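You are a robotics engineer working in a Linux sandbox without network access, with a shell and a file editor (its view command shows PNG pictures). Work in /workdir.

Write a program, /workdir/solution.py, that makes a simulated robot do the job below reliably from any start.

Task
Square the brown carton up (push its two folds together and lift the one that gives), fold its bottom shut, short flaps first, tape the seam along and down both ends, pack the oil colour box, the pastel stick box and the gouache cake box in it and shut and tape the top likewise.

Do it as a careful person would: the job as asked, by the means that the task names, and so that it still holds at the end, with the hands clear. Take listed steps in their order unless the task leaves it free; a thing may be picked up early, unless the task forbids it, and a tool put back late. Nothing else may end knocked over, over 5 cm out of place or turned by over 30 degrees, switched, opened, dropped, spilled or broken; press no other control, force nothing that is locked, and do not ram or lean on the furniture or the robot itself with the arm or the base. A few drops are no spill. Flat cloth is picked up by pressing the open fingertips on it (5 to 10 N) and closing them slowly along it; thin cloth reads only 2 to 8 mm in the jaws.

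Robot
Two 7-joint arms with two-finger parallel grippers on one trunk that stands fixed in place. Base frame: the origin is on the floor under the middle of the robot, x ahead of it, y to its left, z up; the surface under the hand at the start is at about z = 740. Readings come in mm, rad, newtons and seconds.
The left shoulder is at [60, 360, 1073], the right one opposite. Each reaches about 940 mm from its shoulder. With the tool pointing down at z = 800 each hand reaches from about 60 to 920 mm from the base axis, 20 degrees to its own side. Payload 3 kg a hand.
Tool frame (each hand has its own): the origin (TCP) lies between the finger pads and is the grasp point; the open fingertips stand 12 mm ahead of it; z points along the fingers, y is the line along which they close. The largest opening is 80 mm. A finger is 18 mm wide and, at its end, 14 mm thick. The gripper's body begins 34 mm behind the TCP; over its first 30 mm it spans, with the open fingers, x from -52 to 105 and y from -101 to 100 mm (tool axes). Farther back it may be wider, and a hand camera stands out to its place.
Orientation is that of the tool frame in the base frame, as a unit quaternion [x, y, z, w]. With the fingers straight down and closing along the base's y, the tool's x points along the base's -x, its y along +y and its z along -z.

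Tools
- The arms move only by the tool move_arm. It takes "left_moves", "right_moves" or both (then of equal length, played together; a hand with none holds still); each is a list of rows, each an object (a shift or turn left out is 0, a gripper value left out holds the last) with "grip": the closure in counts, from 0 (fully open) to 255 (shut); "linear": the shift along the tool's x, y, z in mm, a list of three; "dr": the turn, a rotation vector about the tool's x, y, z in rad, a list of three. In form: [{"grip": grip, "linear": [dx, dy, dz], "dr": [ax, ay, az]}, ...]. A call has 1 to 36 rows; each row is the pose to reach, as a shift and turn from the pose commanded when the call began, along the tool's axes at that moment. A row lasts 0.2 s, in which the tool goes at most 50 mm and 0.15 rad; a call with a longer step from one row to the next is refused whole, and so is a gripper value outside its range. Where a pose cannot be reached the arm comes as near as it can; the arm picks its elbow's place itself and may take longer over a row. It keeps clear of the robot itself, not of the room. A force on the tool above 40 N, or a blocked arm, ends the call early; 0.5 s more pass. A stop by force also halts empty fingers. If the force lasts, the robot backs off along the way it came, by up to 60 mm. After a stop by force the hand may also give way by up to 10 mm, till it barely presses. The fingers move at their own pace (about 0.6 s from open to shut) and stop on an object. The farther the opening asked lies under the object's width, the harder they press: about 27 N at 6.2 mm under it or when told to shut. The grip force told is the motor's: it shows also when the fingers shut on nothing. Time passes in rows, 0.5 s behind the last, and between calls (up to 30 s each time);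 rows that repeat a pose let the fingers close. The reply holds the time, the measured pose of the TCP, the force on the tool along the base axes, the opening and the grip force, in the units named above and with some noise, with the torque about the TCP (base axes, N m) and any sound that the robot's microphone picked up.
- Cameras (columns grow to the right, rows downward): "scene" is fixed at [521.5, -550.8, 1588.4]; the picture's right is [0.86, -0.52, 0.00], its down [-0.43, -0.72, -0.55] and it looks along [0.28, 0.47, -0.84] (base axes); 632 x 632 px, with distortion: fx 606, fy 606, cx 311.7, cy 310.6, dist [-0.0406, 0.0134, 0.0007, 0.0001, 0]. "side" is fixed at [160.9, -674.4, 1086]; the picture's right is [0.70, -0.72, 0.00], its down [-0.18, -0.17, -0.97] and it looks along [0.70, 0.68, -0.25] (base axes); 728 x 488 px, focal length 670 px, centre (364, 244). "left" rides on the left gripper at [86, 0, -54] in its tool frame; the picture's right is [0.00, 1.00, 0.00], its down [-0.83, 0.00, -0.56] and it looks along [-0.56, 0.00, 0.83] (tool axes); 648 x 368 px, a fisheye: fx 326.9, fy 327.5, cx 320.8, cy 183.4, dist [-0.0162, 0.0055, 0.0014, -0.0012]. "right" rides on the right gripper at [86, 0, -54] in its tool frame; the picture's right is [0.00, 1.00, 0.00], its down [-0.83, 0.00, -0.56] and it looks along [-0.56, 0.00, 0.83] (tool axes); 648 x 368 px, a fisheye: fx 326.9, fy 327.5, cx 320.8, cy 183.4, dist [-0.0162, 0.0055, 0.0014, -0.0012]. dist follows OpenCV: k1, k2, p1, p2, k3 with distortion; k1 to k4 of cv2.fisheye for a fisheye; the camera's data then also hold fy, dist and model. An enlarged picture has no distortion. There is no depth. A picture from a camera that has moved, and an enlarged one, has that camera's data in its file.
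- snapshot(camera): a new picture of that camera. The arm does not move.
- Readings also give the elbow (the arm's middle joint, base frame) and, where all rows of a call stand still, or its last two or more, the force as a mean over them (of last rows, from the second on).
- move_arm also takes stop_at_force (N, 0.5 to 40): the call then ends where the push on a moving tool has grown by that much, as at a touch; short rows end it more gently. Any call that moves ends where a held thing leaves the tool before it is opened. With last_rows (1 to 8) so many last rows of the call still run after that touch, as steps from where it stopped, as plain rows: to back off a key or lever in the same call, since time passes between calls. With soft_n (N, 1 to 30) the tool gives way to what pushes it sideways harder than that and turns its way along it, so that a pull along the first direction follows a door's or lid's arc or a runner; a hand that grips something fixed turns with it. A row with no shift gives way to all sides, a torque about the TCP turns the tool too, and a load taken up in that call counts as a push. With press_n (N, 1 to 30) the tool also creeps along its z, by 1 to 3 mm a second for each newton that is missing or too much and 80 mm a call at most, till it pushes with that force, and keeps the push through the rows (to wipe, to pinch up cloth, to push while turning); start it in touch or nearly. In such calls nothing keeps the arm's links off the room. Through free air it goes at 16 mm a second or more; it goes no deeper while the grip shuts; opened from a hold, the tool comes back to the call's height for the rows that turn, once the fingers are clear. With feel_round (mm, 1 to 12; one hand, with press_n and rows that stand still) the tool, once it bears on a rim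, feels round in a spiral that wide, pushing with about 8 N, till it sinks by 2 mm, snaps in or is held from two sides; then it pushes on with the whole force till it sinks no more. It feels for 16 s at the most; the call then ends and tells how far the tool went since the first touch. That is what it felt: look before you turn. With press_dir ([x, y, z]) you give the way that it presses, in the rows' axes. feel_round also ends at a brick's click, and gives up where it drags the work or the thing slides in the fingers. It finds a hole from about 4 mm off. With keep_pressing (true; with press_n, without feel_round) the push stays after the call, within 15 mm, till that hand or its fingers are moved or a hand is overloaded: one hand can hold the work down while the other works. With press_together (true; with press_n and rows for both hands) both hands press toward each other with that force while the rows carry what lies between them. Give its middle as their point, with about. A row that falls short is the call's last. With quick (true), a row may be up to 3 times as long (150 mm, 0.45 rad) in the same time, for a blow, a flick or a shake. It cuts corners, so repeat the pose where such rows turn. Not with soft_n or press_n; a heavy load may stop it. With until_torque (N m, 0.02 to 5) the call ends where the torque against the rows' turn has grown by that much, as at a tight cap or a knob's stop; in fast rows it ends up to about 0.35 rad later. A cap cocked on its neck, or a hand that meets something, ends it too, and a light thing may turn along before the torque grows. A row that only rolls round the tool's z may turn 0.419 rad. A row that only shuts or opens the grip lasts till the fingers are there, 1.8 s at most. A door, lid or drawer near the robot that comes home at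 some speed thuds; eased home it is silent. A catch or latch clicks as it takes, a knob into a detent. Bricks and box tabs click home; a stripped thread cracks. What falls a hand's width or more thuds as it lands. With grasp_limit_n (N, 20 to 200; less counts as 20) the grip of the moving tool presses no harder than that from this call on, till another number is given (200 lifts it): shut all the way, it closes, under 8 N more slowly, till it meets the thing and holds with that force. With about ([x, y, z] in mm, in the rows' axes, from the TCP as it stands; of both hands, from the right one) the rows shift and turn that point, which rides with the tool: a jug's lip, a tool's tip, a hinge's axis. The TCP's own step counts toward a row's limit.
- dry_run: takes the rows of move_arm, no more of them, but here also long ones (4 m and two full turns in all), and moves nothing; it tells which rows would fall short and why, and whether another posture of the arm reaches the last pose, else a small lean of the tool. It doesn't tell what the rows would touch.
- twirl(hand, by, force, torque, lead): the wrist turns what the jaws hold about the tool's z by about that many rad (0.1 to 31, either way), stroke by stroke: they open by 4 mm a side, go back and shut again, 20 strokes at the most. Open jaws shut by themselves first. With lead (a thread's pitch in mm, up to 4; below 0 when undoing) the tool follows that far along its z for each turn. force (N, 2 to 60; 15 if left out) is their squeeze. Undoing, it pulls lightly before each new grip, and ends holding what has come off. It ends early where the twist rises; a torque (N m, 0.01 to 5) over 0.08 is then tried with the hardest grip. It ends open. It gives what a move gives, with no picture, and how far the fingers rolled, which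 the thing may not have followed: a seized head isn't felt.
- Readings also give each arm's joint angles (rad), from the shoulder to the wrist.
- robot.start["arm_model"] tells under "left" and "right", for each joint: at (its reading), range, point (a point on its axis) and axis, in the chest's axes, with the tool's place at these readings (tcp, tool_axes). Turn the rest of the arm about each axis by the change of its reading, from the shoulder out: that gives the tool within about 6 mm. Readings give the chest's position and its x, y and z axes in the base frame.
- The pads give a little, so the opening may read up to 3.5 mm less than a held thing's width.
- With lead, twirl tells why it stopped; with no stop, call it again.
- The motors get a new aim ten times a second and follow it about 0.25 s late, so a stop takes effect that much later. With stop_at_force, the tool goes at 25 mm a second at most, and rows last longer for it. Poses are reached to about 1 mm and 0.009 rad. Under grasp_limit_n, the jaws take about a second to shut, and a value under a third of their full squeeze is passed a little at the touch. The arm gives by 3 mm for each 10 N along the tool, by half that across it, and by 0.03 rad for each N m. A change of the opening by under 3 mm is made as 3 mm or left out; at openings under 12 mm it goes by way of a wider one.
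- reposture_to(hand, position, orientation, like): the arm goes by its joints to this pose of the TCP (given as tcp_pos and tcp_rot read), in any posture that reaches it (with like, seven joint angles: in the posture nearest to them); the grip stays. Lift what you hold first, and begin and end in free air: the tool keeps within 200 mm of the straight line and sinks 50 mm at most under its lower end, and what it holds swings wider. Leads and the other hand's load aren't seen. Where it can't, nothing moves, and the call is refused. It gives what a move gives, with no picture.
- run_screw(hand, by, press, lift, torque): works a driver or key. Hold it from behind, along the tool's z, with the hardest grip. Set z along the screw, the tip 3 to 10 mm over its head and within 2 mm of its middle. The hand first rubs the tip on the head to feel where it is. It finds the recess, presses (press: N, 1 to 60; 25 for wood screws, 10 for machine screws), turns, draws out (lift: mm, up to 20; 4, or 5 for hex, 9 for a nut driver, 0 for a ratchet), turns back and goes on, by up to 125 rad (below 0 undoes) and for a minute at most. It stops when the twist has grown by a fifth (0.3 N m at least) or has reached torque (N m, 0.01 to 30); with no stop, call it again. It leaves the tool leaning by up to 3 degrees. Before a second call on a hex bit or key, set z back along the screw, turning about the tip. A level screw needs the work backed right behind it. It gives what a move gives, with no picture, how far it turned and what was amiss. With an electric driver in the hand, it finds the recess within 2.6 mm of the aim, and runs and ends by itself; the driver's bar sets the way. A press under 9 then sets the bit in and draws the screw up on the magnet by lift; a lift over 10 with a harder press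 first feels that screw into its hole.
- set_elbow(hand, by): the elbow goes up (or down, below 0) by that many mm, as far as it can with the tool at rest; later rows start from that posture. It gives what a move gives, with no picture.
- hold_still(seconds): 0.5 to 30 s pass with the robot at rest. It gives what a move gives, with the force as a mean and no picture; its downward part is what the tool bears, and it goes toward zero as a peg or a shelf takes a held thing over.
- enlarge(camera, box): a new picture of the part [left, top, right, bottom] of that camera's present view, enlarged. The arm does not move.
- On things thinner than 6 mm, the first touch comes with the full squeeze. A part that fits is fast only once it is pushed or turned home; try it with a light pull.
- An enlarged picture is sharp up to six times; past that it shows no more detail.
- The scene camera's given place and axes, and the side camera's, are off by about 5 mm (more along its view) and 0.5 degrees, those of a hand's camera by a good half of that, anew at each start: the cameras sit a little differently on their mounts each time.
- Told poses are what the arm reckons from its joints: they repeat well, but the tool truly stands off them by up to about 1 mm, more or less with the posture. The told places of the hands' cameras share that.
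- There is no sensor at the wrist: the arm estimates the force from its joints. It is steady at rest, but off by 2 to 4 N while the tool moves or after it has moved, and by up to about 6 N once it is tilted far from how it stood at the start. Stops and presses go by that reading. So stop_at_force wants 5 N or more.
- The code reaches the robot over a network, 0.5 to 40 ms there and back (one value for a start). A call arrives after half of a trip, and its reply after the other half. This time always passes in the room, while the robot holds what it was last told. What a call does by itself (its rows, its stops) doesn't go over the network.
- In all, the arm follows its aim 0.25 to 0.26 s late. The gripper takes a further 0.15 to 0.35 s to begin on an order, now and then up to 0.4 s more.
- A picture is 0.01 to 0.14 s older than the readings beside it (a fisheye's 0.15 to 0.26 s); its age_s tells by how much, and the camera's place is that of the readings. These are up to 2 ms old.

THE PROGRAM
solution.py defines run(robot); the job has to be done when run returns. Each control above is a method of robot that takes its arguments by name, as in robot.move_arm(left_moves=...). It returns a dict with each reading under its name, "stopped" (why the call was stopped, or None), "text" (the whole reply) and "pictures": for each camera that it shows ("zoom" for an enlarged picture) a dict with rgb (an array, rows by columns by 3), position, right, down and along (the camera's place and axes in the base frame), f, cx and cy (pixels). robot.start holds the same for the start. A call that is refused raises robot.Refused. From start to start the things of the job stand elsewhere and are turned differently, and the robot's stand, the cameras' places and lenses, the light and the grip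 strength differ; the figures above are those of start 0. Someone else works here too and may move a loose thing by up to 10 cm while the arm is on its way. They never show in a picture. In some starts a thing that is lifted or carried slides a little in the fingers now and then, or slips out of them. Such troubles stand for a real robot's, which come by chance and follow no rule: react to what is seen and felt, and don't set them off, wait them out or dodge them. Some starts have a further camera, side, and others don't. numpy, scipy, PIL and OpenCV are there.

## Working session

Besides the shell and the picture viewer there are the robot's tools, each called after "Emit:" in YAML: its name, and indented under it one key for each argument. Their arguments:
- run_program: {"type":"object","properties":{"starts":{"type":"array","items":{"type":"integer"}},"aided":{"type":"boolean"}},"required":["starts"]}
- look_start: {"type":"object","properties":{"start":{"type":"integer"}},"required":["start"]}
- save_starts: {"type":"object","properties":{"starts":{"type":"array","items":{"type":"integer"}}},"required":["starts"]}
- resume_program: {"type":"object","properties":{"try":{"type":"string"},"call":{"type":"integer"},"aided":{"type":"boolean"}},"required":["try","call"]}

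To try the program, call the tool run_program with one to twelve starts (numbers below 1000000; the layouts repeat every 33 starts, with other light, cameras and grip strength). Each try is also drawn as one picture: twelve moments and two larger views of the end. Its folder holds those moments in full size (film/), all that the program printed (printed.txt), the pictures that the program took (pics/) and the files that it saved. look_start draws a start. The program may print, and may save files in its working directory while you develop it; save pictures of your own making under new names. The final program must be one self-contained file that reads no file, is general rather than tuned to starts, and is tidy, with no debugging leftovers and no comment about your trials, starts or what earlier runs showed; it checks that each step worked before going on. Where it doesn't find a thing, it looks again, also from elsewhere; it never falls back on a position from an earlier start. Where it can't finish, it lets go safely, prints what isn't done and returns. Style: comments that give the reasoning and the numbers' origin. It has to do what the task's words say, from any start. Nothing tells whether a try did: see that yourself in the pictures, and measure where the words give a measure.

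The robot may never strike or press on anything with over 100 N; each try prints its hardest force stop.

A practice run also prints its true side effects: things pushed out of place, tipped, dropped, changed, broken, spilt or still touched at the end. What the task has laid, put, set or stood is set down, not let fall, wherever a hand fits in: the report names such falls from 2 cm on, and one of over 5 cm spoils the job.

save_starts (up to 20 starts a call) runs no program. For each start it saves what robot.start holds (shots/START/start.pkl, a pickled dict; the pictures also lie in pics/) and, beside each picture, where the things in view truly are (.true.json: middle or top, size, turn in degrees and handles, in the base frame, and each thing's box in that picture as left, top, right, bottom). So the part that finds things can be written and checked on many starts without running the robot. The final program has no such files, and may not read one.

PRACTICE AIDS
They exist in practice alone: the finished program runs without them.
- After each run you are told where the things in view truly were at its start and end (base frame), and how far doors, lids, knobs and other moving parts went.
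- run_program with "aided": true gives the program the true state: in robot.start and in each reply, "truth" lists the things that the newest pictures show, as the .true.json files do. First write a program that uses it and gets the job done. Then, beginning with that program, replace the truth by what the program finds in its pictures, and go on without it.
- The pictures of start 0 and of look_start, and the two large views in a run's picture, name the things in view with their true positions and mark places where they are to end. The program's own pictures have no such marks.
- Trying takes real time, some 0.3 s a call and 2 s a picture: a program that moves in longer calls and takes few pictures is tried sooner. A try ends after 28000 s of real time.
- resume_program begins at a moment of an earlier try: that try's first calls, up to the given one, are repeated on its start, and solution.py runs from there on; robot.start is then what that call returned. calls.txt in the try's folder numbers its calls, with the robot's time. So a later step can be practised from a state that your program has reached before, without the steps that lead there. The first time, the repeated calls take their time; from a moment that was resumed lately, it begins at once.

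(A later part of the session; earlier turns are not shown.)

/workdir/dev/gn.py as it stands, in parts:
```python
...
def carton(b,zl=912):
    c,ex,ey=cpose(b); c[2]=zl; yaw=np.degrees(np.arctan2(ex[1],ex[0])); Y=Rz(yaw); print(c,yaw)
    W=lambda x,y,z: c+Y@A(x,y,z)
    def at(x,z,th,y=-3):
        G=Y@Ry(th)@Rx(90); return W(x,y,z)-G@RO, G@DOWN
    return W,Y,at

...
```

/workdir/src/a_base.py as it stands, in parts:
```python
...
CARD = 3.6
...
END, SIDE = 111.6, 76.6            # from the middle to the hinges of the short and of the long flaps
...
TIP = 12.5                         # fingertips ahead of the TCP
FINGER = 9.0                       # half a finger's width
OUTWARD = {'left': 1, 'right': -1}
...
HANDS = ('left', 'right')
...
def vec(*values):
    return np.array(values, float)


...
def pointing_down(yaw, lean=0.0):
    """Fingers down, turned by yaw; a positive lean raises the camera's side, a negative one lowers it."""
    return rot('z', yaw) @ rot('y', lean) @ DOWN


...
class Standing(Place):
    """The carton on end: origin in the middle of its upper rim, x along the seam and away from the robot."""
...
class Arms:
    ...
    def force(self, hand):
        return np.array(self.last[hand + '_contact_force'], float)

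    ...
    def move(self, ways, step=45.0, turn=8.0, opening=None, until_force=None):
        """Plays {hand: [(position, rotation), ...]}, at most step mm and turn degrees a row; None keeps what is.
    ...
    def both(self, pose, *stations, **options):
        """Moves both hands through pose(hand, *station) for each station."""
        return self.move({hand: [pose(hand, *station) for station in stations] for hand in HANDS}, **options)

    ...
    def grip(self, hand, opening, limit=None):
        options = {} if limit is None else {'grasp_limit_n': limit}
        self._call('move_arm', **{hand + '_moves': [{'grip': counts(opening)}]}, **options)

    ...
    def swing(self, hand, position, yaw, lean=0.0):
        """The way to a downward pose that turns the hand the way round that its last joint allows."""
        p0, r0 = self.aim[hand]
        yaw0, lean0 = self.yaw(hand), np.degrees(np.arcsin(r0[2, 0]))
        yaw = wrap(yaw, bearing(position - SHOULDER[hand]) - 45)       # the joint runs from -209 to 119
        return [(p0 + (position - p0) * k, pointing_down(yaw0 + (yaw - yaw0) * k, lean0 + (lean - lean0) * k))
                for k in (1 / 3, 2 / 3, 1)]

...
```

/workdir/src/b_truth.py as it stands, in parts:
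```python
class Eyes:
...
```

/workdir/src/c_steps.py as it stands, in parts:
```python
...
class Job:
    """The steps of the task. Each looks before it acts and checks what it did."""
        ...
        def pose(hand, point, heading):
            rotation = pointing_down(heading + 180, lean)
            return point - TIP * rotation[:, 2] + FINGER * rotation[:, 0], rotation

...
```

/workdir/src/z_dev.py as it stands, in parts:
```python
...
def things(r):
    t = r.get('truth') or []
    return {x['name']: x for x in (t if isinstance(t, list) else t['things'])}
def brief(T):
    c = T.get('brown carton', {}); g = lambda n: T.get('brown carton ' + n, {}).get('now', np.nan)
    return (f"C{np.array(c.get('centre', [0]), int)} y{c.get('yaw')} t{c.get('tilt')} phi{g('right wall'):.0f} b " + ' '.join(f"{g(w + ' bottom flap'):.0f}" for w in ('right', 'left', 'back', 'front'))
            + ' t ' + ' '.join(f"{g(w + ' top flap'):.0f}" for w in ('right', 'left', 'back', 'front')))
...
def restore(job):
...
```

View /workdir/tmp/a.png

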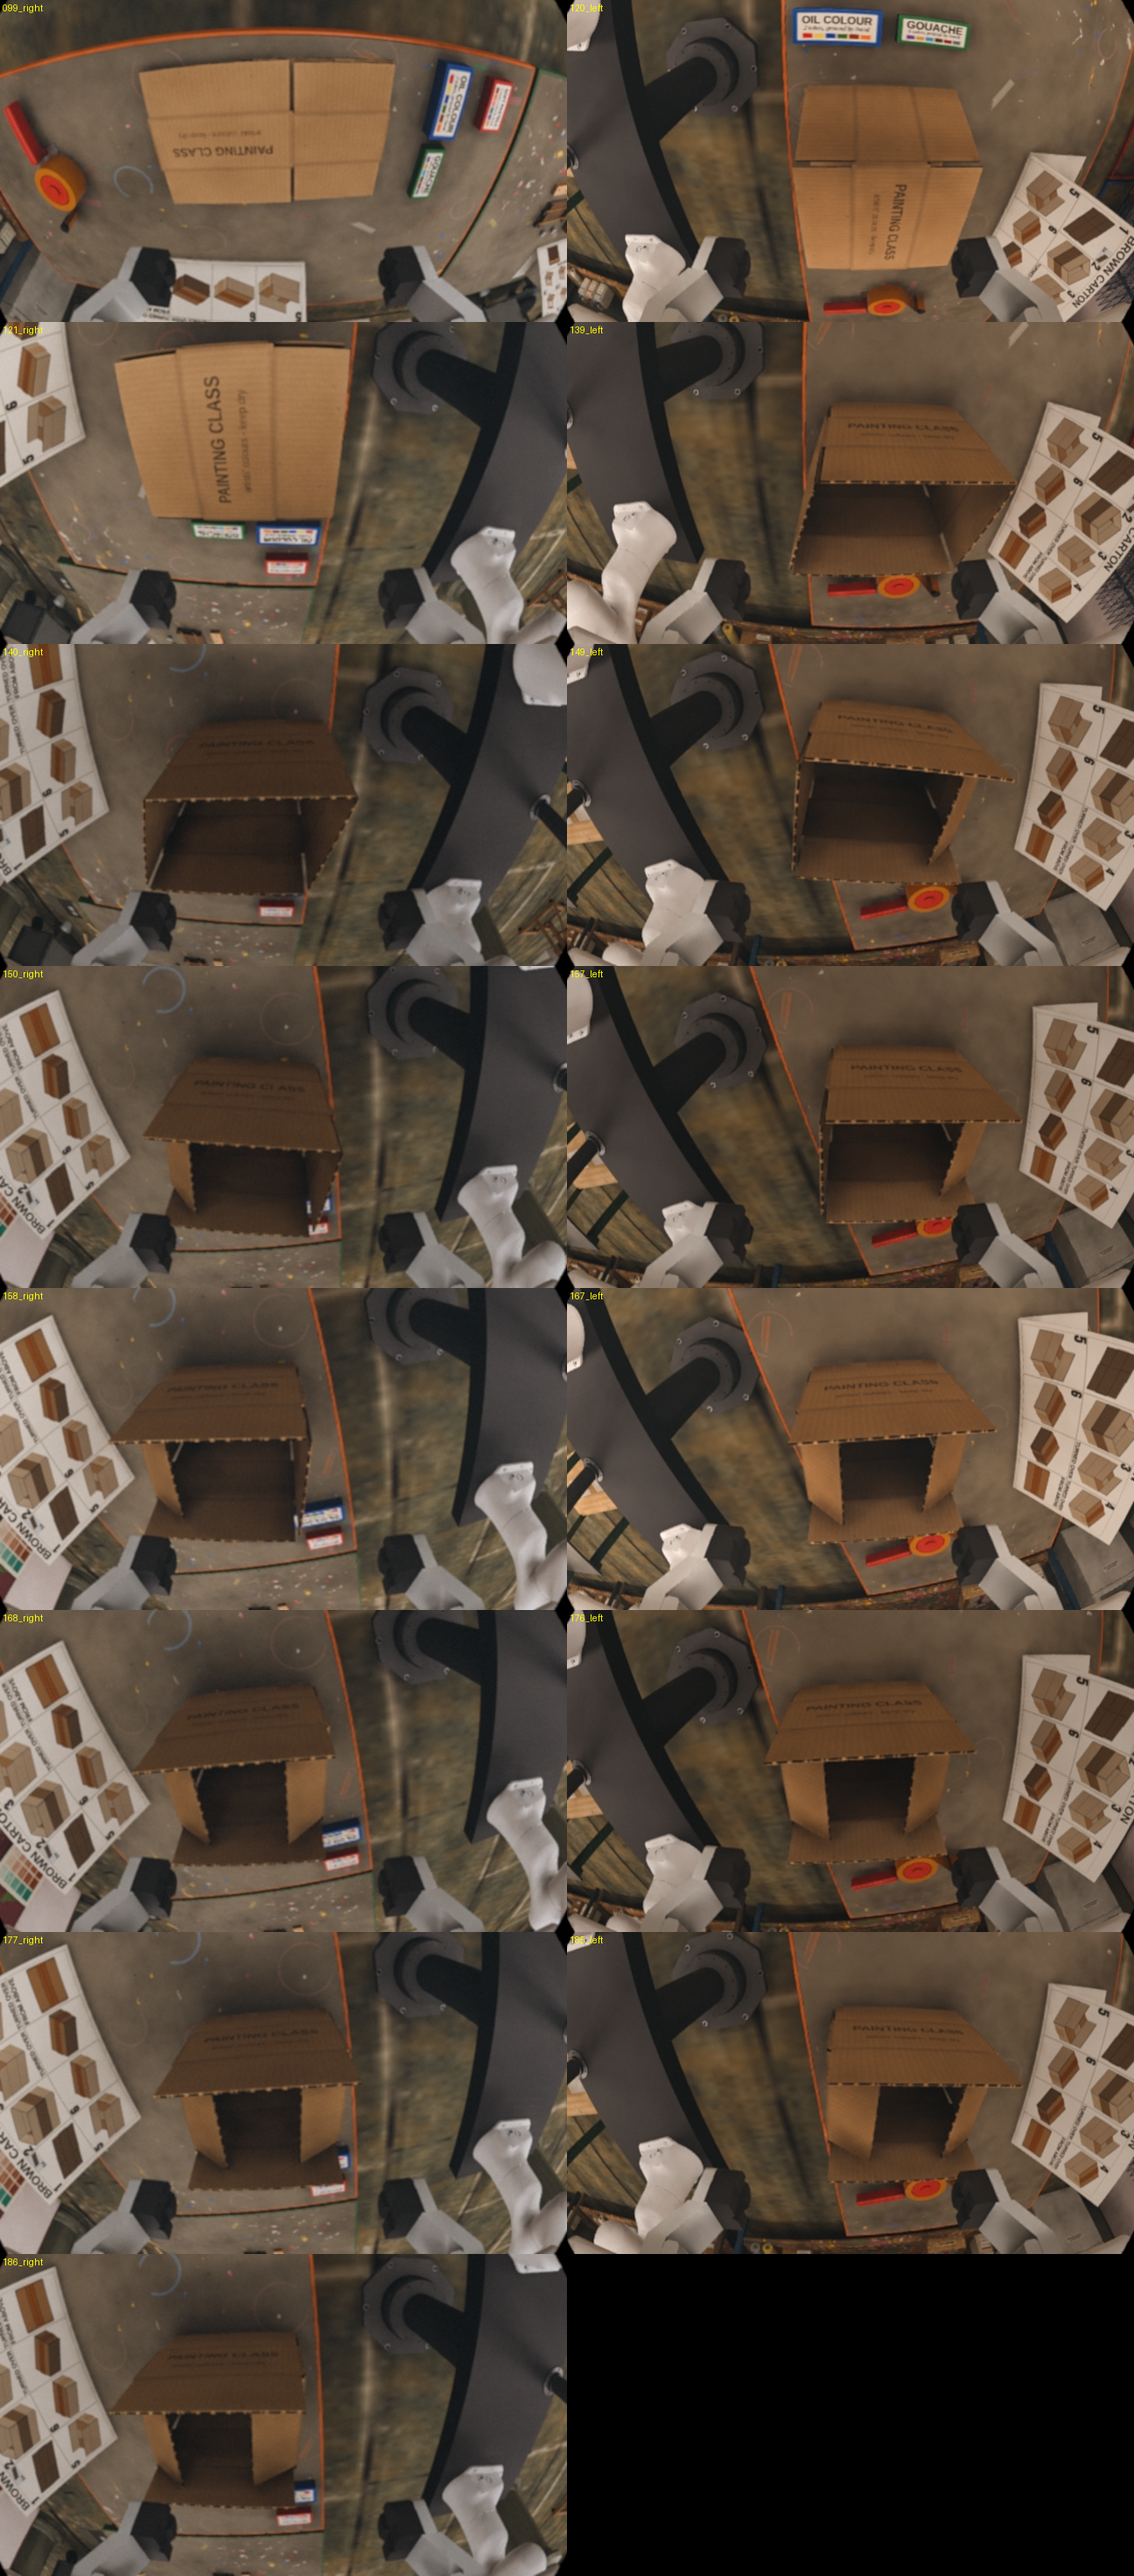

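```bash
cd /workdir && dev/callat 047 shorts; dev/callat 047 stand; cat > dev/x1.py <<'E'

def run(robot):
    job = Job(robot); arms = job.arms; restore(job); self = job; carton = job.carton
    def pusher(hand, dx, out, height=60.0, lean=35):
        rotation = pointing_down(-90 * OUTWARD[hand], -lean)
        corner = vec(dx, OUTWARD[hand] * (SIDE + CARD / 2 + out), height)
        return carton.pose(corner - TIP * rotation[:, 2] + FINGER * rotation[:, 0], rotation)
    def st(tag):
        T = things(arms.last); print(tag, 'F', arms.force('left'), arms.force('right'), 'p', arms.pose('left')[0], arms.pose('right')[0], brief(T))
    arms.grip('left', 80, 200); arms.grip('right', 80, 200)
    arms.move({hand: arms.swing(hand, pusher(hand, 0, 22, 130)[0], carton.yaw - 90 * OUTWARD[hand], -35) for hand in HANDS}, opening=80)
    arms.both(pusher, (0, 22)); st('clear')
    arms.both(pusher, (0, 0), (0, -11), step=6); st('sq')
    for dx in (-5, -10, -20, -30):
        arms.both(pusher, (dx, -11), step=5); st(f'dx {dx}')
    for dx in (-20, 0):
        arms.both(pusher, (dx, -11), step=5); st(f'dx {dx}')
    arms.both(pusher, (0, -11, 63), step=5); st('up')
    for dx in (-10, -30):
        arms.both(pusher, (dx, -11, 63), step=5); st(f'dx {dx}')
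    arms.both(pusher, (-30, -11, 70), step=5); st('up')
    robot.snapshot(camera='side')
E
dev/m "" dev/x1.py
```

```text
runs/047_start23 t=224.2
143 222.3 s move_arm
144 224.2 s move_arm
145 224.2 s snapshot
146 224.2 s snapshot
147 226.1 s move_arm
runs/047_start23 t=176.6
111 173.7 s move_arm
112 176.6 s move_arm
113 176.6 s snapshot
114 176.6 s snapshot
115 177.7 s move_arm
```

Emit:
resume_program:
  try: "047_start23"
  call: 146
  aided: true

```text
start 23: the program ran to its end; ended at 240 s after 16 calls; force stops 0; side effects: cp carton back bottom is still touched; cp carton front bottom is still touched; picture: runs/048_start23/film.png
truly, at the start (base frame, mm): brown carton middle [675.0, -85.0, 742.0], turned -90.0 degrees; oil colour box middle [626.0, 223.0, 755.0], turned 42.0 degrees; brown carton inside top [633.0, -85.0, 818.0], turned -90.0 degrees; pastel stick box middle [867.0, 157.0, 753.0], turned 64.0 degrees; gouache cake box middle [730.0, 188.0, 751.0], turned -84.0 degrees; brown carton back bottom flap middle [589.0, -235.0, 751.0], turned to 0.0 degrees (shut 90.0, open 0.0); brown carton front bottom flap middle [589.0, -85.0, 742.0], turned to 0.0 degrees (shut 90.0, open 0.0); brown carton back wall middle [675.0, -235.0, 751.0], turned to 178.0 degrees (shut 90.0, open 0.0); brown carton right bottom flap middle [593.0, -270.0, 744.0], turned to -0.0 degrees (shut 90.0, open 0.0); brown carton left bottom flap middle [593.0, -50.0, 748.0], turned to 0.0 degrees (shut 90.0, open 0.0); brown carton right wall middle [675.0, -270.0, 744.0], turned to 2.0 degrees (shut 90.0, open 0.0); brown carton left wall middle [675.0, -50.0, 748.0], turned to 2.0 degrees (shut 90.0, open 0.0); brown carton back top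 flap middle [761.0, -235.0, 751.0], turned to 0.0 degrees (shut 90.0, open 0.0); brown carton front top flap middle [761.0, -85.0, 742.0], turned to 0.0 degrees (shut 90.0, open 0.0); brown carton right top flap middle [757.0, -270.0, 744.0], turned to -0.0 degrees (shut 90.0, open 0.0); brown carton left top flap middle [757.0, -50.0, 748.0], turned to 0.0 degrees (shut 90.0, open 0.0)
truly, at the end (base frame, mm): brown carton middle [663.0, 30.0, 864.0], turned 173.0 degrees; oil colour box middle [584.0, 254.0, 755.0], turned 0.0 degrees; brown carton inside top [654.0, -46.0, 906.0], turned 173.0 degrees; pastel stick box middle [582.0, 359.0, 753.0], turned 0.0 degrees; gouache cake box middle [726.0, 255.0, 751.0], turned 0.0 degrees; brown carton front bottom flap middle [662.0, 27.0, 950.0], turned to 4.4 degrees (shut 90.0, open 0.0); brown carton back bottom flap middle [645.0, -120.0, 950.0], turned to 4.4 degrees (shut 90.0, open 0.0); brown carton right bottom flap middle [573.0, -37.0, 931.0], turned to 54.2 degrees (shut 90.0, open 0.0); brown carton back wall middle [644.0, -123.0, 864.0], turned to 90.1 degrees (shut 90.0, open 0.0); brown carton left bottom flap middle [734.0, -56.0, 931.0], turned to 52.6 degrees (shut 90.0, open 0.0); brown carton right wall middle [542.0, -33.0, 864.0], turned to 89.9 degrees (shut 90.0, open 0.0); brown carton left wall middle [765.0, -60.0, 864.0], turned to 89.9 degrees (shut 90.0, open 0.0); brown carton front top flap middle [663.0, 29.0, 778.0], turned to 1.2 degrees (shut 90.0, open 0.0); brown carton back top flap middle [644.0, -122.0, 778.0], turned to 1.5 degrees (shut 90.0, open 0.0); brown carton right top flap middle [542.0, -33.0, 782.0], turned to -0.1 degrees (shut 90.0, open 0.0); brown carton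 left top flap middle [765.0, -60.0, 782.0], turned to 0.1 degrees (shut 90.0, open 0.0)
truly, parts that move: brown carton back bottom flap turns from 90 (shut) to 0 (open) degrees: 0 at the start, -1.9 to 4.4 on the way, 4.4 at the end; brown carton front bottom flap turns from 90 (shut) to 0 (open) degrees: 0 at the start, -1.7 to 4.4 on the way, 4.4 at the end; brown carton back wall turns from 90 (shut) to 0 (open) degrees: 178 at the start, 46.8 to 178 on the way, 90.1 at the end; brown carton right bottom flap turns from 90 (shut) to 0 (open) degrees: -0 at the start, -0 to 109 on the way, 54.2 at the end; brown carton left bottom flap turns from 90 (shut) to 0 (open) degrees: 0 at the start, 0 to 106.2 on the way, 52.6 at the end; brown carton right wall turns from 90 (shut) to 0 (open) degrees: 2 at the start, 2 to 133.2 on the way, 89.9 at the end; brown carton left wall turns from 90 (shut) to 0 (open) degrees: 2 at the start, 2 to 133.2 on the way, 89.9 at the end; brown carton back top flap turns from 90 (shut) to 0 (open) degrees: 0 at the start, 0 to 1.5 on the way, 1.5 at the end
restored shorts mismatch 0.5
clear F [2.2 2.3 1.2] [3.4 2.1 1.1] p [670.4  66.5 976.6] [ 642.7 -161.3  978.1] C[670  29 864] y173.0 t90 phi87 b 54 52 -2 -1 t -0 0 1 1
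sq F [ 1.1 13.   1.3] [  1.  -11.2   3.8] p [669.5  40.8 978. ] [ 647.9 -134.4  978.6] C[663  30 864] y173.0 t90 phi90 b 54 52 4 4 t -0 0 1 1
dx -5 F [ 2.1 13.   0.9] [  1.2 -12.2   3.8] p [664.8  41.5 977.2] [ 643.4 -133.6  979. ] C[663  30 864] y173.0 t90 phi90 b 54 52 4 4 t -0 0 1 1
dx -10 F [ 2.3 13.4  1. ] [  1.9 -12.1   4.7] p [659.3  42.  977.9] [ 638.2 -132.8  978.5] C[663  30 864] y173.0 t90 phi90 b 54 52 4 4 t -0 0 1 1
dx -20 F [ 2.3 14.4  1.1] [  0.5 -12.1   4.2] p [649.4  42.8 978. ] [ 628.5 -132.1  978.7] C[663  30 864] y173.0 t90 phi90 b 54 52 4 4 t -0 0 1 1
dx -30 F [ 2.9 15.4  1.4] [  0.5 -13.7   3.2] p [639.3  44.2 977. ] [ 618.2 -130.9  978.7] C[663  30 864] y173.0 t90 phi90 b 54 52 4 4 t -0 0 1 1
dx -20 F [ 1.9 14.9  1.7] [ -0.7 -11.2   2.2] p [649.4  43.2 977.7] [ 628.1 -131.8  978.4] C[663  30 864] y173.0 t90 phi90 b 54 52 4 4 t -0 0 1 1
dx 0 F [ 1.  14.3  0.5] [ -0.4 -11.1   2.5] p [669.1  40.5 977.6] [ 647.5 -134.4  978.5] C[663  30 864] y173.0 t90 phi90 b 54 52 4 4 t -0 0 1 1
up F [ 0.8 12.9  0.3] [  0.2 -11.6   1.9] p [669.6  40.5 980. ] [ 647.9 -134.1  981.2] C[663  30 864] y173.0 t90 phi90 b 54 52 4 4 t -0 0 1 1
dx -10 F [ 1.5 14.5  0.7] [  1.5 -10.6   1.3] p [659.6  41.4 981.1] [ 638.3 -132.9  981.4] C[663  30 864] y173.0 t90 phi90 b 54 52 4 4 t -0 0 2 1
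dx -30 F [ 1.8 11.9  0.9] [ 0.6 -9.9  2.5] p [639.4  44.  980.9] [ 618.2 -130.5  981.2] C[663  30 864] y173.0 t90 phi90 b 54 53 4 4 t -0 0 2 1
up F [ 1.1 11.6  0.9] [ 0.2 -9.5  1.4] p [639.   43.5 987.2] [ 617.8 -130.1  988. ] C[663  30 864] y173.0 t90 phi90 b 54 53 4 4 t -0 0 2 1
```

```bash
cd /workdir && python3 - <<'E'
s=open('dev/x1.py').read()
i=s.index("    arms.both(pusher, (0, 22))")
s=s[:i]+'''    for lean, h in ((35, 60), (35, -5), (55, 40), (70, 40), (70, -30), (80, -30), (88, -30)):
        carton = Eyes.truth_standing(things(arms.last), carton)
        arms.both(pusher, (0, 22, h, lean)); q = -11 if h > 0 else -4
        arms.both(pusher, (0, 0, h, lean), (0, q, h, lean), step=6); st(f'lean {lean} h {h}')
        arms.both(pusher, (-15, q, h, lean), step=5); st('   -15')
        arms.both(pusher, (0, q, h, lean), (0, 22, h, lean), step=8)
def _ts(T, g):
    f, k = (vec(*T['brown carton' + n]['centre']) for n in ('', ' back wall')); c = (f + k) / 2
    return Standing(vec(c[0], c[1], g.origin[2]), g.yaw)
Eyes.truth_standing = staticmethod(_ts)
'''
open('dev/x1.py','w').write(s)
E
dev/m "" dev/x1.py
```

```text
(no output)
```

Emit:
resume_program:
  try: "047_start23"
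  call: 146
  aided: true

```text
start 23: the program ran to its end; ended at 268 s after 31 calls; force stops 0; side effects: none; picture: runs/049_start23/film.png
truly, at the start (base frame, mm): brown carton middle [675.0, -85.0, 742.0], turned -90.0 degrees; oil colour box middle [626.0, 223.0, 755.0], turned 42.0 degrees; brown carton inside top [633.0, -85.0, 818.0], turned -90.0 degrees; pastel stick box middle [867.0, 157.0, 753.0], turned 64.0 degrees; gouache cake box middle [730.0, 188.0, 751.0], turned -84.0 degrees; brown carton back bottom flap middle [589.0, -235.0, 751.0], turned to 0.0 degrees (shut 90.0, open 0.0); brown carton front bottom flap middle [589.0, -85.0, 742.0], turned to 0.0 degrees (shut 90.0, open 0.0); brown carton back wall middle [675.0, -235.0, 751.0], turned to 178.0 degrees (shut 90.0, open 0.0); brown carton right bottom flap middle [593.0, -270.0, 744.0], turned to -0.0 degrees (shut 90.0, open 0.0); brown carton left bottom flap middle [593.0, -50.0, 748.0], turned to 0.0 degrees (shut 90.0, open 0.0); brown carton right wall middle [675.0, -270.0, 744.0], turned to 2.0 degrees (shut 90.0, open 0.0); brown carton left wall middle [675.0, -50.0, 748.0], turned to 2.0 degrees (shut 90.0, open 0.0); brown carton back top flap middle [761.0, -235.0, 751.0], turned to 0.0 degrees (shut 90.0, open 0.0); brown carton front top flap middle [761.0, -85.0, 742.0], turned to 0.0 degrees (shut 90.0, open 0.0); brown carton right top flap middle [757.0, -270.0, 744.0], turned to -0.0 degrees (shut 90.0, open 0.0); brown carton left top flap middle [757.0, -50.0, 748.0], turned to 0.0 degrees (shut 90.0, open 0.0)
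truly, at the end (base frame, mm): brown carton middle [679.0, 26.0, 864.0], turned 173.0 degrees; oil colour box middle [584.0, 254.0, 755.0], turned 0.0 degrees; brown carton inside top [670.0, -50.0, 906.0], turned 173.0 degrees; pastel stick box middle [582.0, 359.0, 753.0], turned 0.0 degrees; gouache cake box middle [726.0, 255.0, 751.0], turned 0.0 degrees; brown carton back wall middle [652.0, -125.0, 864.0], turned to 93.5 degrees (shut 90.0, open 0.0); brown carton back bottom flap middle [652.0, -125.0, 950.0], turned to -0.6 degrees (shut 90.0, open 0.0); brown carton front bottom flap middle [679.0, 27.0, 950.0], turned to -0.4 degrees (shut 90.0, open 0.0); brown carton front top flap middle [679.0, 26.0, 778.0], turned to 1.0 degrees (shut 90.0, open 0.0); brown carton back top flap middle [652.0, -124.0, 778.0], turned to 1.0 degrees (shut 90.0, open 0.0); brown carton right bottom flap middle [585.0, -41.0, 931.0], turned to 54.2 degrees (shut 90.0, open 0.0); brown carton left bottom flap middle [747.0, -57.0, 932.0], turned to 52.1 degrees (shut 90.0, open 0.0); brown carton right wall middle [554.0, -36.0, 864.0], turned to 86.5 degrees (shut 90.0, open 0.0); brown carton right top flap middle [554.0, -36.0, 782.0], turned to -0.1 degrees (shut 90.0, open 0.0); brown carton left top flap middle [776.0, -63.0, 782.0], turned to 0.1 degrees (shut 90.0, open 0.0); red tape gun middle [704.0, -466.0, 769.0], turned 10.0 degrees
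truly, parts that move: brown carton back bottom flap turns from 90 (shut) to 0 (open) degrees: 0 at the start, -1.5 to 4.4 on the way, -0.6 at the end; brown carton front bottom flap turns from 90 (shut) to 0 (open) degrees: 0 at the start, -1.3 to 4.3 on the way, -0.4 at the end; brown carton back wall turns from 90 (shut) to 0 (open) degrees: 178 at the start, 90.1 to 178 on the way, 93.5 at the end; brown carton right bottom flap turns from 90 (shut) to 0 (open) degrees: -0 at the start, -0 to 54.3 on the way, 54.2 at the end; brown carton left bottom flap turns from 90 (shut) to 0 (open) degrees: 0 at the start, 0 to 52.4 on the way, 52.1 at the end; brown carton right wall turns from 90 (shut) to 0 (open) degrees: 2 at the start, 2 to 89.9 on the way, 86.5 at the end; brown carton left wall turns from 90 (shut) to 0 (open) degrees: 2 at the start, 2 to 89.9 on the way, 86.5 at the end; brown carton back top flap turns from 90 (shut) to 0 (open) degrees: 0 at the start, 0 to 1.2 on the way, 1 at the end
restored shorts mismatch 0.4
lean 35 h 60 F [ 1.8 14.5  0.9] [ -0.8 -14.3   3.8] p [669.4  40.9 977.9] [ 648.1 -134.2  978.2] C[663  30 864] y173.0 t90 phi90 b 54 52 4 4 t -0 0 1 1
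   -15 F [ 1.9 13.9  2. ] [  0.1 -13.    4.8] p [654.1  43.  977.7] [ 632.5 -132.1  978. ] C[663  30 864] y173.0 t90 phi90 b 54 52 4 4 t -0 0 1 1
lean 35 h -5 F [-0.2 10.2 -0.8] [ 1.3 -9.1  1.6] p [669.2  45.9 911.9] [ 646.6 -138.6  912.6] C[670  29 864] y173.0 t90 phi88 b 54 52 2 2 t -0 0 1 1
   -15 F [ 1.  10.5 -0.4] [ 2.2 -7.8  0.7] p [654.2  47.5 911.7] [ 631.7 -137.1  912.3] C[655  31 864] y173.0 t90 phi88 b 54 52 2 2 t -0 0 1 1
lean 55 h 40 F [ 1.6 16.7  0.8] [  0.  -13.9   4. ] p [670.5  42.8 952.4] [ 648.5 -137.2  952.9] C[668  29 864] y173.0 t90 phi90 b 54 52 4 4 t -0 0 1 1
   -15 F [ 3.2 16.9  1.7] [  1.8 -14.8   3.5] p [655.4  44.7 951.8] [ 632.8 -135.   952.7] C[668  29 864] y173.0 t90 phi90 b 54 52 4 4 t -0 0 1 1
lean 70 h 40 F [ 2.5 18.2  1.7] [ -0.6 -14.4   5.1] p [673.9  41.8 948.7] [ 651.4 -137.   948.4] C[672  28 864] y173.0 t90 phi90 b 54 52 4 4 t -0 0 1 1
   -15 F [ 4.  17.8  0.8] [  0.8 -13.3   4.9] p [659.2  43.6 947.7] [ 637.  -134.9  948.1] C[672  29 864] y173.0 t90 phi90 b 54 52 4 4 t -0 0 1 1
lean 70 h -30 F [ 2.5 11.9  1.7] [ 1.8 -7.7  3. ] p [677.9  43.5 877. ] [ 655.1 -141.3  878.3] C[678  27 864] y173.0 t90 phi87 b 54 52 1 1 t -0 0 1 1
   -15 F [ 3.3 12.3  0.8] [ 2.4 -8.   5.1] p [662.4  45.6 877.6] [ 639.9 -139.2  877.7] C[678  27 864] y173.0 t90 phi87 b 54 52 0 0 t -0 0 1 1
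lean 80 h -30 F [ 1.1 11.3  1.3] [-1.1 -8.1  4.4] p [677.4  42.7 875.1] [ 654.8 -140.1  875.6] C[680  27 864] y173.0 t90 phi87 b 54 52 -0 0 t -0 0 1 1
   -15 F [ 1.4 12.   1.2] [ 2.3 -7.8  3. ] p [662.5  44.8 875.4] [ 639.5 -137.9  875.5] C[665  29 864] y173.0 t90 phi87 b 54 52 -0 -0 t -0 0 1 1
lean 88 h -30 F [ 1.6 14.6  2.6] [ 0.  -6.8  5.7] p [677.2  41.2 873.3] [ 655.2 -139.5  873.8] C[680  26 864] y173.0 t90 phi87 b 54 52 -0 -0 t -0 0 1 1
   -15 F [ 3.8 14.6  1.6] [ 1.4 -7.5  5.5] p [662.5  42.6 873.2] [ 640.8 -138.2  873.9] C[665  28 864] y173.0 t90 phi86 b 54 52 -0 -0 t -0 0 1 1
```

```bash
cd /workdir && cat dev/fl.py; for r in 036 037 038 039; do echo == $r; grep -n "def run" -A28 runs/${r}_*/solution.py | tail -30 | cut -c1-220; cut -c1-170 runs/${r}_*/printed.txt | head -24; done 2>/dev/null | head -150
```

```text
def flip(b,to=None):
    W,Y,at=carton(b); c=W(0,0,0); c[2]=880
    def P(h,roll,tilt,gap,c,Y=Y):
        sg=1 if h=='left' else -1
        R=Y@Ry(roll)@frame((0,-sg,0),x=(0,0,-1))@Ry(tilt)
        d=12.5*cs(tilt)[0]+9*abs(cs(tilt)[1])
        return c+Y@A(0,sg*(78.4+gap+d-12.5*cs(tilt)[0]),0)-12.5*R[:,2],R
    def both(L,tag,**k):
        b.go(left=[P('left',*l) for l in L],right=[P('right',*l) for l in L],tag=None,**k); ft(b,tag)
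    U=A(0,0,1)
    print(P('left',0,15,0,c)[1])
    b.go(left=[(c+A(-40,250,150),updown(-90)),P('left',0,15,80,c+60*U)],right=[(c+A(-40,-250,150),updown(90)),P('right',0,15,80,c+60*U)],lgrip=0,rgrip=0,tag='pre')
    both([(0,15,30,c),(0,15,12,c)],'near'); b.snap('side')
    both([(0,15,-3.5,c)],'squeeze',step=4)
    both([(0,0,-3.5,c+65*U)],'lift',step=20)
    both([(90,0,-3.5,c+65*U)],'90'); b.snap('side')
    d=c.copy() if to is None else A(*to,880)
    both([(180,0,-3.5,d+40*U)],'180')
    d[2]=1653.8-880
    both([(180,-35,-3.5,d+40*U),(180,-35,-3.5,d+8*U)],'low',step=25)
    both([(180,-35,-3.5,d-1*U)],'down',step=4); b.snap('side')
    both([(180,-35,30,d+5*U)],'off',step=15)
    return d,Y
def splay(b,d,Y):
    W=lambda x,y,z: A(d[0],d[1],838)+Y@A(x,y,z)
    def S(h,y,z):
        sg=1 if h=='left' else -1
        R=Y@Rx(-sg*10)@updown(-90*sg); return W(0,sg*y,z)-12.5*R[:,2]-9*R[:,0],R
    def both(L,tag,**k):
        b.go(left=[S('left',*l) for l in L],right=[S('right',*l) for l in L],tag=None,**k); ft(b,tag)
    both([(170,60),(130,110),(62,100)],'over')
    both([(62,55)],'in',step=20)
    both([(75,55),(75+36,50)],'out',step=8); b.snap('side')
    both([(70,55),(70,110),(170,150)],'up'); b.snap('side')
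== 036
304:def run(robot):
305-    b=Bot(robot); b.snap('scene'); b.snap('side')
306-    W,Y,at=carton(b)
307-    b.go(right=[rolled(at,-113.4,1.8,35,n,9) for n in (90,120,150,180)],step=4,tag=None); gt(b,'round'); gp(b,W,Y)
308-    for z in (-20,-40,-60,-80):
309-        b.go(right=[rolled(at,-112,z,35,180,9)],step=8,tag=None); gt(b,'down'); gp(b,W,Y)
310-    look(b,'side',W(-110,0,-30),70)
311-    for th in (39,42,45,48,51,54):
312-        b.go(right=[rolled(at,-112,-80,th,180,7,0)],step=8,rstep=0.04,tag=None); gt(b,f'th{th}'); gp(b,W,Y)
313-        if 'snap' in b.last['text']: break
314-    b.go(right=[at(-170,-70,45),at(-170,60,30)],step=20,tag=None); gt(b,'away')
315-    look(b,'side',W(-110,0,-30),70)
cmd restored
[631.5 -49.5 912. ] -8.74616226255521
 round L[640.7   7.7 929.1]F[-0.1  2.1 13.5] R[ 372.5  -13.1 1056.4]F[-3.2 -0.7  4.3] C[647  26 864] y172.0 t90 phi87 bot r90 l90 b90 f90 top 0 0 nan 1 
     roller by hand [-123.9   -2.4    3. ] rel [-54.3  17.9   4.1] open 22.0
 down L[642.    7.7 929. ]F[ 3.1  0.9 12.1] R[ 374.2  -13.1 1033.1]F[-2.8 -0.2  0.8] C[648  26 864] y172.0 t90 phi87 bot r90 l90 b90 f90 top 0 0 nan 1  heard: rip
     roller by hand [-123.9   -2.2  -22. ] rel [-54.   17.6   4. ] open 22.0
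 down L[642.    7.7 929. ]F[ 2.6  0.9 12.6] R[ 374.5  -12.6 1012.8]F[-2.2 -0.2  0.7] C[648  26 864] y172.0 t90 phi88 bot r90 l90 b90 f90 top 0 0 nan 1  heard: rip
     roller by hand [-123.7   -1.7  -42.3] rel [-54.3  18.2   4.6] open 22.0
 down L[642.    7.7 929. ]F[ 2.8  0.9 12.3] R[375.  -13.1 993. ]F[-3.  -0.3  1.8] C[648  26 864] y172.0 t90 phi88 bot r90 l90 b90 f90 top 0 0 nan 1 
     roller by hand [-123.2   -2.   -62.2] rel [-54.   17.8   4. ] open 22.0
 down L[642.    7.7 929. ]F[ 2.4  1.4 13. ] R[374.5 -13.4 973.5]F[-3.5  0.7  2.2] C[648  26 864] y172.0 t90 phi88 bot r90 l90 b90 f90 top 0 0 nan 1 
     roller by hand [-123.2   -2.4  -81.2] rel [-54.8  17.5   4.4] open 22.0
 th39 L[642.    7.7 929. ]F[ 2.8  1.1 12.4] R[384.7 -15.1 984. ]F[-3.9 -0.2 -1. ] C[648  26 864] y172.0 t90 phi88 bot r90 l90 b90 f90 top 0 0 nan 1 
     roller by hand [-123.3   -2.9  -80. ] rel [-54.8  18.    4.1] open 22.0
 th42 L[642.2   7.7 929. ]F[ 3.1  1.1 12.6] R[393.3 -15.9 990.3]F[-4.6  0.2 -1.9] C[648  26 864] y172.0 t90 phi88 bot r90 l90 b90 f90 top 0 0 nan 1 
     roller by hand [-122.1   -2.1  -79.6] rel [-54.2  17.7   4.5] open 22.0
 th45 L[643.3   8.6 929.1]F[ 6.4  0.8 11.4] R[400.3 -16.8 996.7]F[-7.4  0.6  1.1] C[649  26 864] y174.0 t90 phi88 bot r90 l90 b90 f90 top 0 0 nan 1 
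     roller by hand [-123.3   -2.8  -79.1] rel [-55.   17.4   4.6] open 22.0
 th48 L[643.7   8.9 929.3]F[ 7.3  1.1 10.8] R[ 408.3  -17.7 1003.1]F[-11.2   0.6   3.4] C[651  27 864] y174.0 t90 phi88 bot r90 l90 b90 f90 top 0 0 nan 1 
     roller by hand [-124.5   -1.   -78.5] rel [-54.4  17.3   4.5] open 22.0
 th51 L[643.8   9.1 929.3]F[ 7.7  1.  10.6] R[ 416.7  -19.  1008.8]F[-13.2  -0.1   6.2] C[654  28 864] y175.0 t90 phi88 bot r90 l90 b90 f90 top 0 0 nan 1 
     roller by hand [-125.2   -0.2  -78. ] rel [-54.7  17.4   4.4] open 22.0
 th54 L[643.7   9.1 929.3]F[ 6.   1.6 11.8] R[ 427.1  -20.9 1013.1]F[-9.8  0.9  6.2] C[657  28 864] y178.0 t90 phi88 bot r90 l90 b90 f90 top 0 0 nan 0 
     roller by hand [-122.9   -0.6  -77.7] rel [-53.6  17.3   4.1] open 22.0
== 037
304:def run(robot):
305-    b=Bot(robot); b.snap('scene'); b.snap('side')
306-    W,Y,at=carton(b)
307-    P=A(520,-250,1020)
308-    b.go(right=[(P,DOWN)],left=[(A(520,250,1100),Rx(-45)@DOWN),campose(P+A(0,420,90),(0,-1,0),(-1,0,0))],tag='v')
309-    b.zoom('left',[200,60,440,300]); print(b.meas('right'))
310-    b.go(right=[(P,updown(90))],tag='v')
311-    b.zoom('left',[200,60,440,300]); print(b.meas('right'))
312-    for h,sg in (('left',1),('right',-1)):
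313-        K=Kin(robot.start,h)
314-        for nm,R in (('down',frame(Y@A(0,-sg,0),x=(0,0,-1))),('back',frame(Y@A(0,-sg,0),x=Y@A(-1,0,0))),('up',frame(Y@A(0,-sg,0),x=(0,0,1)))):
315-            q,e=K.ik(W(0,sg*90,-30),R,b.q(h) if nm=='down' else q); print(h,nm,np.round(q,2).tolist(),e)
316-        print(K.lo.tolist(),K.hi.tolist())
cmd restored
Traceback (most recent call last):
  File "solution.py", line 306, in run
    W,Y,at=carton(b)
           ~~~~~~^^^
  File "solution.py", line 282, in carton
    c,ex,ey=cpose(b); c[2]=zl; yaw=np.degrees(np.arctan2(ex[1],ex[0])); Y=Rz(yaw); print(c,yaw)
            ~~~~~^^^
  File "solution.py", line 220, in cpose
    r=A(*T['brown carton right wall']['centre']); l=A(*T['brown carton left wall']['centre'])
         ~^^^^^^^^^^^^^^^^^^^^^^^^^^^
KeyError: 'brown carton right wall'
== 038
307:def run(robot):
308-    b=Bot(robot); b.snap('scene'); b.snap('side')
309-    W,Y,at=carton(b)
310-    P=A(520,-250,1020)
311-    b.go(right=[(P,DOWN)],left=[(A(520,250,1100),Rx(-45)@DOWN),campose(P+A(0,420,90),(0,-1,0),(-1,0,0))],tag='v')
312-    b.zoom('left',[200,60,440,300]); print(b.meas('right'))
313-    b.go(right=[(P,updown(90))],tag='v')
314-    b.zoom('left',[200,60,440,300]); print(b.meas('right'))
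315-    for h,sg in (('left',1),('right',-1)):
316-        K=Kin(robot.start,h)
317-        for nm,R in (('down',frame(Y@A(0,-sg,0),x=(0,0,-1))),('back',frame(Y@A(0,-sg,0),x=Y@A(-1,0,0))),('up',frame(Y@A(0,-sg,0),x=(0,0,1)))):
318-            q,e=K.ik(W(0,sg*90,-30),R,b.q(h) if nm=='down' else q); print(h,nm,np.round(q,2).tolist(),e)
319-        print(K.lo.tolist(),K.hi.tolist())
cmd restored
[633.5 -46.  912. ] -7.999999999999992
[216.1] v | l p[ 520.2   77.8 1068. ] e[ 0.2  0.8 -1.2] a0.4 F[0.7 8.8 1. ] o2.3 | r p[ 521.1 -249.5 1020.4] e[1.1 0.5 0.4] a0.3 F[-1.8  2.7  2.9] o80.2
(array([ 521.1, -249.5, 1020.4]), array([[-1.,  0., -0.],
       [ 0.,  1.,  0.],
       [ 0., -0., -1.]]))
[219.0] v | r p[ 521.2 -249.2 1020.1] e[1.2 0.8 0.1] a0.2 F[-0.2  1.4  1.4] o80.2
(array([ 521.2, -249.2, 1020.1]), array([[ 0., -1., -0.],
       [-1.,  0., -0.],
       [ 0.,  0., -1.]]))
left down [-0.82, 1.68, 1.3, 1.81, 0.1, 0.72, -1.93] 0.0
left back [-0.7, 1.38, 1.13, 1.78, 0.59, 0.82, -0.65] 0.0
left up [-0.56, 1.16, 0.94, 1.75, 0.92, 0.97, 0.75] 0.0
[-2.86234, -1.72788, -2.86234, 0.10472, -2.86234, -0.57596, -3.64774] [2.86234, 1.72788, 2.86234, 3.03687, 2.86234, 3.12414, 2.07694]
right down [-0.12, 0.66, 0.18, 2.05, 1.67, 1.4, -2.72] 0.0
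right back [-0.15, 0.67, 0.21, 2.04, 1.66, 1.39, -1.15] 0.0
right up [-0.17, 0.67, 0.24, 2.04, 1.65, 1.37, 0.42] 0.0
[-2.86234, -1.72788, -2.86234, 0.10472, -2.86234, -0.57596, -3.64774] [2.86234, 1.72788, 2.86234, 3.03687, 2.86234, 3.12414, 2.07694]
== 039
341:def run(robot):
342-    b=Bot(robot); b.snap('scene'); b.snap('side')
343-    d,Y=flip(b)
344-    splay(b,d,Y)
345-    T=truth(b)
346-    for n,t in T.items(): print(n,t.get('centre'),t.get('pivot'))
347-    look(b,'side',A(530,-40,790),80)
cmd restored
[633.5 -46.  912. ] -7.999999999999992
[[ 0.   1.  -0.1]
 [ 0.3 -0.1 -1. ]
 [-1.   0.  -0.3]]
[217.0] pre | l p[657.1 127.2 943.2] e[-0.4  2.1 -0. ] a0.6 F[0.5 4.  0.5] o79.8 | r p[ 609.6 -216.7  943.2] e[ 0.1  0.4 -0. ] a0.4 F[ 1.8 -0.1  3.8] o80.2
 near L[647.2  59.3 882.3]F[0.7 3.8 0.9] R[ 619.3 -149.6  883.3]F[ 2.2 -0.7  4.4] C[647  30 864] y172.0 t90 phi88 bot r90 l90 b90 f90 top 0 0 1 2 
 squeeze L[647.2  46.8 882.3]F[ 2.   8.7 -0.3] R[ 622.  -137.   883.3]F[-0.4 -5.8  2.8] C[648  30 864] y172.0 t90 phi88 bot r90 l90 b90 f90 top 0 0 1 2 
 lift L[646.5  44.9 944.4]F[ 1.9 11.2 -0.1] R[ 622.  -135.6  945. ]F[ 1.2 -7.2  2.7] C[648  30 929] y172.0 t90 phi88 bot r90 l90 b90 f90 top 0 0 1 1 
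 90 L[646.7  45.3 944.9]F[ 2.2 12.   3.1] R[ 622.1 -135.2  943.8]F[-1.  -4.4  1.8] C[630  33 941] y39.0 t90 phi87 bot r90 l90 b90 f90 top 0 0 1 1 
 180 L[647.2  44.6 919.1]F[ 3.4 11.5  1.2] R[ 621.7 -135.4  919.7]F[-1.3 -6.6  2.5] C[642  31 934] y-8.0 t89 phi87 bot r90 l90 b90 f90 top 0 0 1 1 
 low L[647.6  46.6 837. ]F[0.8 3.9 3.7] R[ 622.6 -138.6  835.9]F[ 0.1 -2.8  9.2] C[643  30 790] y-8.0 t90 phi87 bot r90 l90 b90 f90 top 0 0 1 1 stopped in row 6 (right ha
 down L[647.2  48.  778.2]F[1.3 9.4 2.4] R[ 620.2 -137.4  778.9]F[ 0.9 -6.7  4.4] C[643  31 790] y-8.0 t90 phi87 bot r90 l90 b90 f90 top 0 0 1 1  stops so far: 1, the har
 off L[650.7  78.  785. ]F[1.2 3.9 0.9] R[ 615.7 -168.1  786.2]F[ 1.7 -0.5  2.6] C[643  31 790] y-8.0 t90 phi87 bot r90 l90 b90 f90 top 0 0 1 1  stops so far: 1, the hard
 over L[641.2   9.1 950.4]F[ 1.5 -0.7 -0.2] R[625.7 -99.1 951.1]F[-1.5  2.4  1.8] C[643  31 790] y-8.0 t90 phi87 bot r90 l90 b90 f90 top 0 0 1 1  stops so far: 1, the har
 in L[641.3   9.8 905.6]F[0.7 0.2 0.2] R[625.9 -99.1 907. ]F[1.4 3.3 2.6] C[643  31 790] y-8.0 t90 phi87 bot r90 l90 b90 f90 top 0 0 1 1  stops so far: 1, the hardest at 
 out L[648.1  56.5 902.7]F[-0.3 -5.4  3.3] R[ 618.8 -145.8  904.1]F[1.6 6.8 5.1] C[642  32 790] y-8.0 t90 phi87 bot r90 l90 b90 f90 top 0 0 -33 -33  stops so far: 1, the 
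 up L[ 655.3  116.2 1000.8]F[0.1 0.7 1. ] R[ 609.9 -205.9 1001.3]F[1.6 1.  4.2] C[642  32 790] y-8.0 t90 phi87 bot r90 l90 b90 f90 top 0 0 -12 -12  stops so far: 1, the h
brown carton [642.0, 32.0, 790.0] None
oil colour box [800.0, 385.0, 755.0] None
pastel stick box [867.0, 157.0, 753.0] None
gouache cake box [817.0, 289.0, 751.0] None
brown carton front top flap [643.0, 40.0, 875.0] [642.0, 32.0, 838.0]
brown carton back top flap [626.0, -129.0, 875.0] [627.0, -121.0, 838.0]
```

```bash
cd /workdir && python3 - <<'E'
s=open('dev/x1.py').read()
s=s.replace("((35, 60), (35, -5), (55, 40), (70, 40), (70, -30), (80, -30), (88, -30))","((35, -5), (35, -5), (35, -15), (50, -15), (60, -30), (70, -30), (70, -30), (75, -30), (78, -30), (85, 40), (85, 40), (35, 40))")
s=s.replace("st(f'lean {lean} h {h}')","c0 = vec(*things(arms.last)['brown carton']['centre'])").replace("st('   -15')","print(lean, h, vec(*things(arms.last)['brown carton']['centre']) - c0, arms.force('left'), arms.force('right'))")
open('dev/x1.py','w').write(s)
E
dev/m "" dev/x1.py
```

```text
(no output)
```

Emit:
resume_program:
  try: "047_start23"
  call: 146
  aided: true

```text
start 23: the program ran to its end; ended at 295 s after 51 calls; force stops 0; side effects: none; picture: runs/050_start23/film.png
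truly, at the start (base frame, mm): brown carton middle [675.0, -85.0, 742.0], turned -90.0 degrees; oil colour box middle [626.0, 223.0, 755.0], turned 42.0 degrees; brown carton inside top [633.0, -85.0, 818.0], turned -90.0 degrees; pastel stick box middle [867.0, 157.0, 753.0], turned 64.0 degrees; gouache cake box middle [730.0, 188.0, 751.0], turned -84.0 degrees; brown carton back bottom flap middle [589.0, -235.0, 751.0], turned to 0.0 degrees (shut 90.0, open 0.0); brown carton front bottom flap middle [589.0, -85.0, 742.0], turned to 0.0 degrees (shut 90.0, open 0.0); brown carton back wall middle [675.0, -235.0, 751.0], turned to 178.0 degrees (shut 90.0, open 0.0); brown carton right bottom flap middle [593.0, -270.0, 744.0], turned to -0.0 degrees (shut 90.0, open 0.0); brown carton left bottom flap middle [593.0, -50.0, 748.0], turned to 0.0 degrees (shut 90.0, open 0.0); brown carton right wall middle [675.0, -270.0, 744.0], turned to 2.0 degrees (shut 90.0, open 0.0); brown carton left wall middle [675.0, -50.0, 748.0], turned to 2.0 degrees (shut 90.0, open 0.0); brown carton back top flap middle [761.0, -235.0, 751.0], turned to 0.0 degrees (shut 90.0, open 0.0); brown carton front top flap middle [761.0, -85.0, 742.0], turned to 0.0 degrees (shut 90.0, open 0.0); brown carton right top flap middle [757.0, -270.0, 744.0], turned to -0.0 degrees (shut 90.0, open 0.0); brown carton left top flap middle [757.0, -50.0, 748.0], turned to 0.0 degrees (shut 90.0, open 0.0)
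truly, at the end (base frame, mm): brown carton middle [673.0, 26.0, 864.0], turned 173.0 degrees; oil colour box middle [584.0, 254.0, 755.0], turned 0.0 degrees; brown carton inside top [664.0, -50.0, 906.0], turned 173.0 degrees; pastel stick box middle [582.0, 359.0, 753.0], turned 0.0 degrees; gouache cake box middle [726.0, 255.0, 751.0], turned 0.0 degrees; brown carton front bottom flap middle [673.0, 25.0, 950.0], turned to 1.3 degrees (shut 90.0, open 0.0); brown carton back bottom flap middle [649.0, -125.0, 950.0], turned to 1.3 degrees (shut 90.0, open 0.0); brown carton back wall middle [649.0, -126.0, 864.0], turned to 92.3 degrees (shut 90.0, open 0.0); brown carton right bottom flap middle [581.0, -41.0, 931.0], turned to 54.2 degrees (shut 90.0, open 0.0); brown carton left bottom flap middle [742.0, -59.0, 932.0], turned to 52.2 degrees (shut 90.0, open 0.0); brown carton right wall middle [550.0, -37.0, 864.0], turned to 87.7 degrees (shut 90.0, open 0.0); brown carton front top flap middle [673.0, 25.0, 778.0], turned to 0.8 degrees (shut 90.0, open 0.0); brown carton back top flap middle [649.0, -125.0, 778.0], turned to 0.8 degrees (shut 90.0, open 0.0); brown carton left wall middle [772.0, -63.0, 864.0], turned to 87.7 degrees (shut 90.0, open 0.0); brown carton right top flap middle [550.0, -36.0, 782.0], turned to -0.1 degrees (shut 90.0, open 0.0); brown carton left top flap middle [772.0, -63.0, 782.0], turned to 0.1 degrees (shut 90.0, open 0.0)
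truly, parts that move: brown carton back bottom flap turns from 90 (shut) to 0 (open) degrees: 0 at the start, -1.5 to 4.4 on the way, 1.3 at the end; brown carton front bottom flap turns from 90 (shut) to 0 (open) degrees: 0 at the start, -1.3 to 4.2 on the way, 1.3 at the end; brown carton back wall turns from 90 (shut) to 0 (open) degrees: 178 at the start, 90.1 to 178 on the way, 92.3 at the end; brown carton right bottom flap turns from 90 (shut) to 0 (open) degrees: -0 at the start, -0 to 54.4 on the way, 54.2 at the end; brown carton left bottom flap turns from 90 (shut) to 0 (open) degrees: 0 at the start, 0 to 52.3 on the way, 52.2 at the end; brown carton right wall turns from 90 (shut) to 0 (open) degrees: 2 at the start, 2 to 89.8 on the way, 87.7 at the end; brown carton left wall turns from 90 (shut) to 0 (open) degrees: 2 at the start, 2 to 89.8 on the way, 87.7 at the end; brown carton back top flap turns from 90 (shut) to 0 (open) degrees: 0 at the start, 0 to 0.9 on the way, 0.8 at the end
restored shorts mismatch 0.4
35 -5 [-15.   2.   0.] [ 1.1 11.7  1.1] [  0.1 -11.    2.9]
35 -5 [-15.   2.   0.] [ 0.7 10.4 -0.4] [ 1.6 -8.1  2.3]
35 -15 [-15.   1.   0.] [ 1.7  9.4 -0.5] [ 2.5 -8.9  1.3]
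50 -15 [1. 0. 0.] [ 2.9 11.1  0.4] [ 0.2 -8.9  2.7]
60 -30 [ 0. -1.  0.] [ 2.6 11.2  0.6] [ 2.1 -6.1  2.8]
70 -30 [0. 0. 0.] [ 1.4 10.8  0.8] [ 0.7 -7.9  3.4]
70 -30 [ 0. -1.  0.] [ 2.8 12.5  0.7] [ 0.9 -6.   4.1]
75 -30 [-15.   2.   0.] [ 1.9 11.1 -0.8] [ 2.9 -6.5  3.9]
78 -30 [-14.   2.   0.] [ 1.2 12.6  1.3] [ 3.6 -7.8  2.9]
85 40 [-15.   1.   0.] [-1.5 21.   2.7] [  5.3 -16.7   4.2]
85 40 [-14.   2.   0.] [-0.2 20.9  1.3] [  7.8 -16.9   6.2]
35 40 [0. 0. 0.] [ 2.9 16.2  1.6] [  0.4 -14.8   4.3]
```

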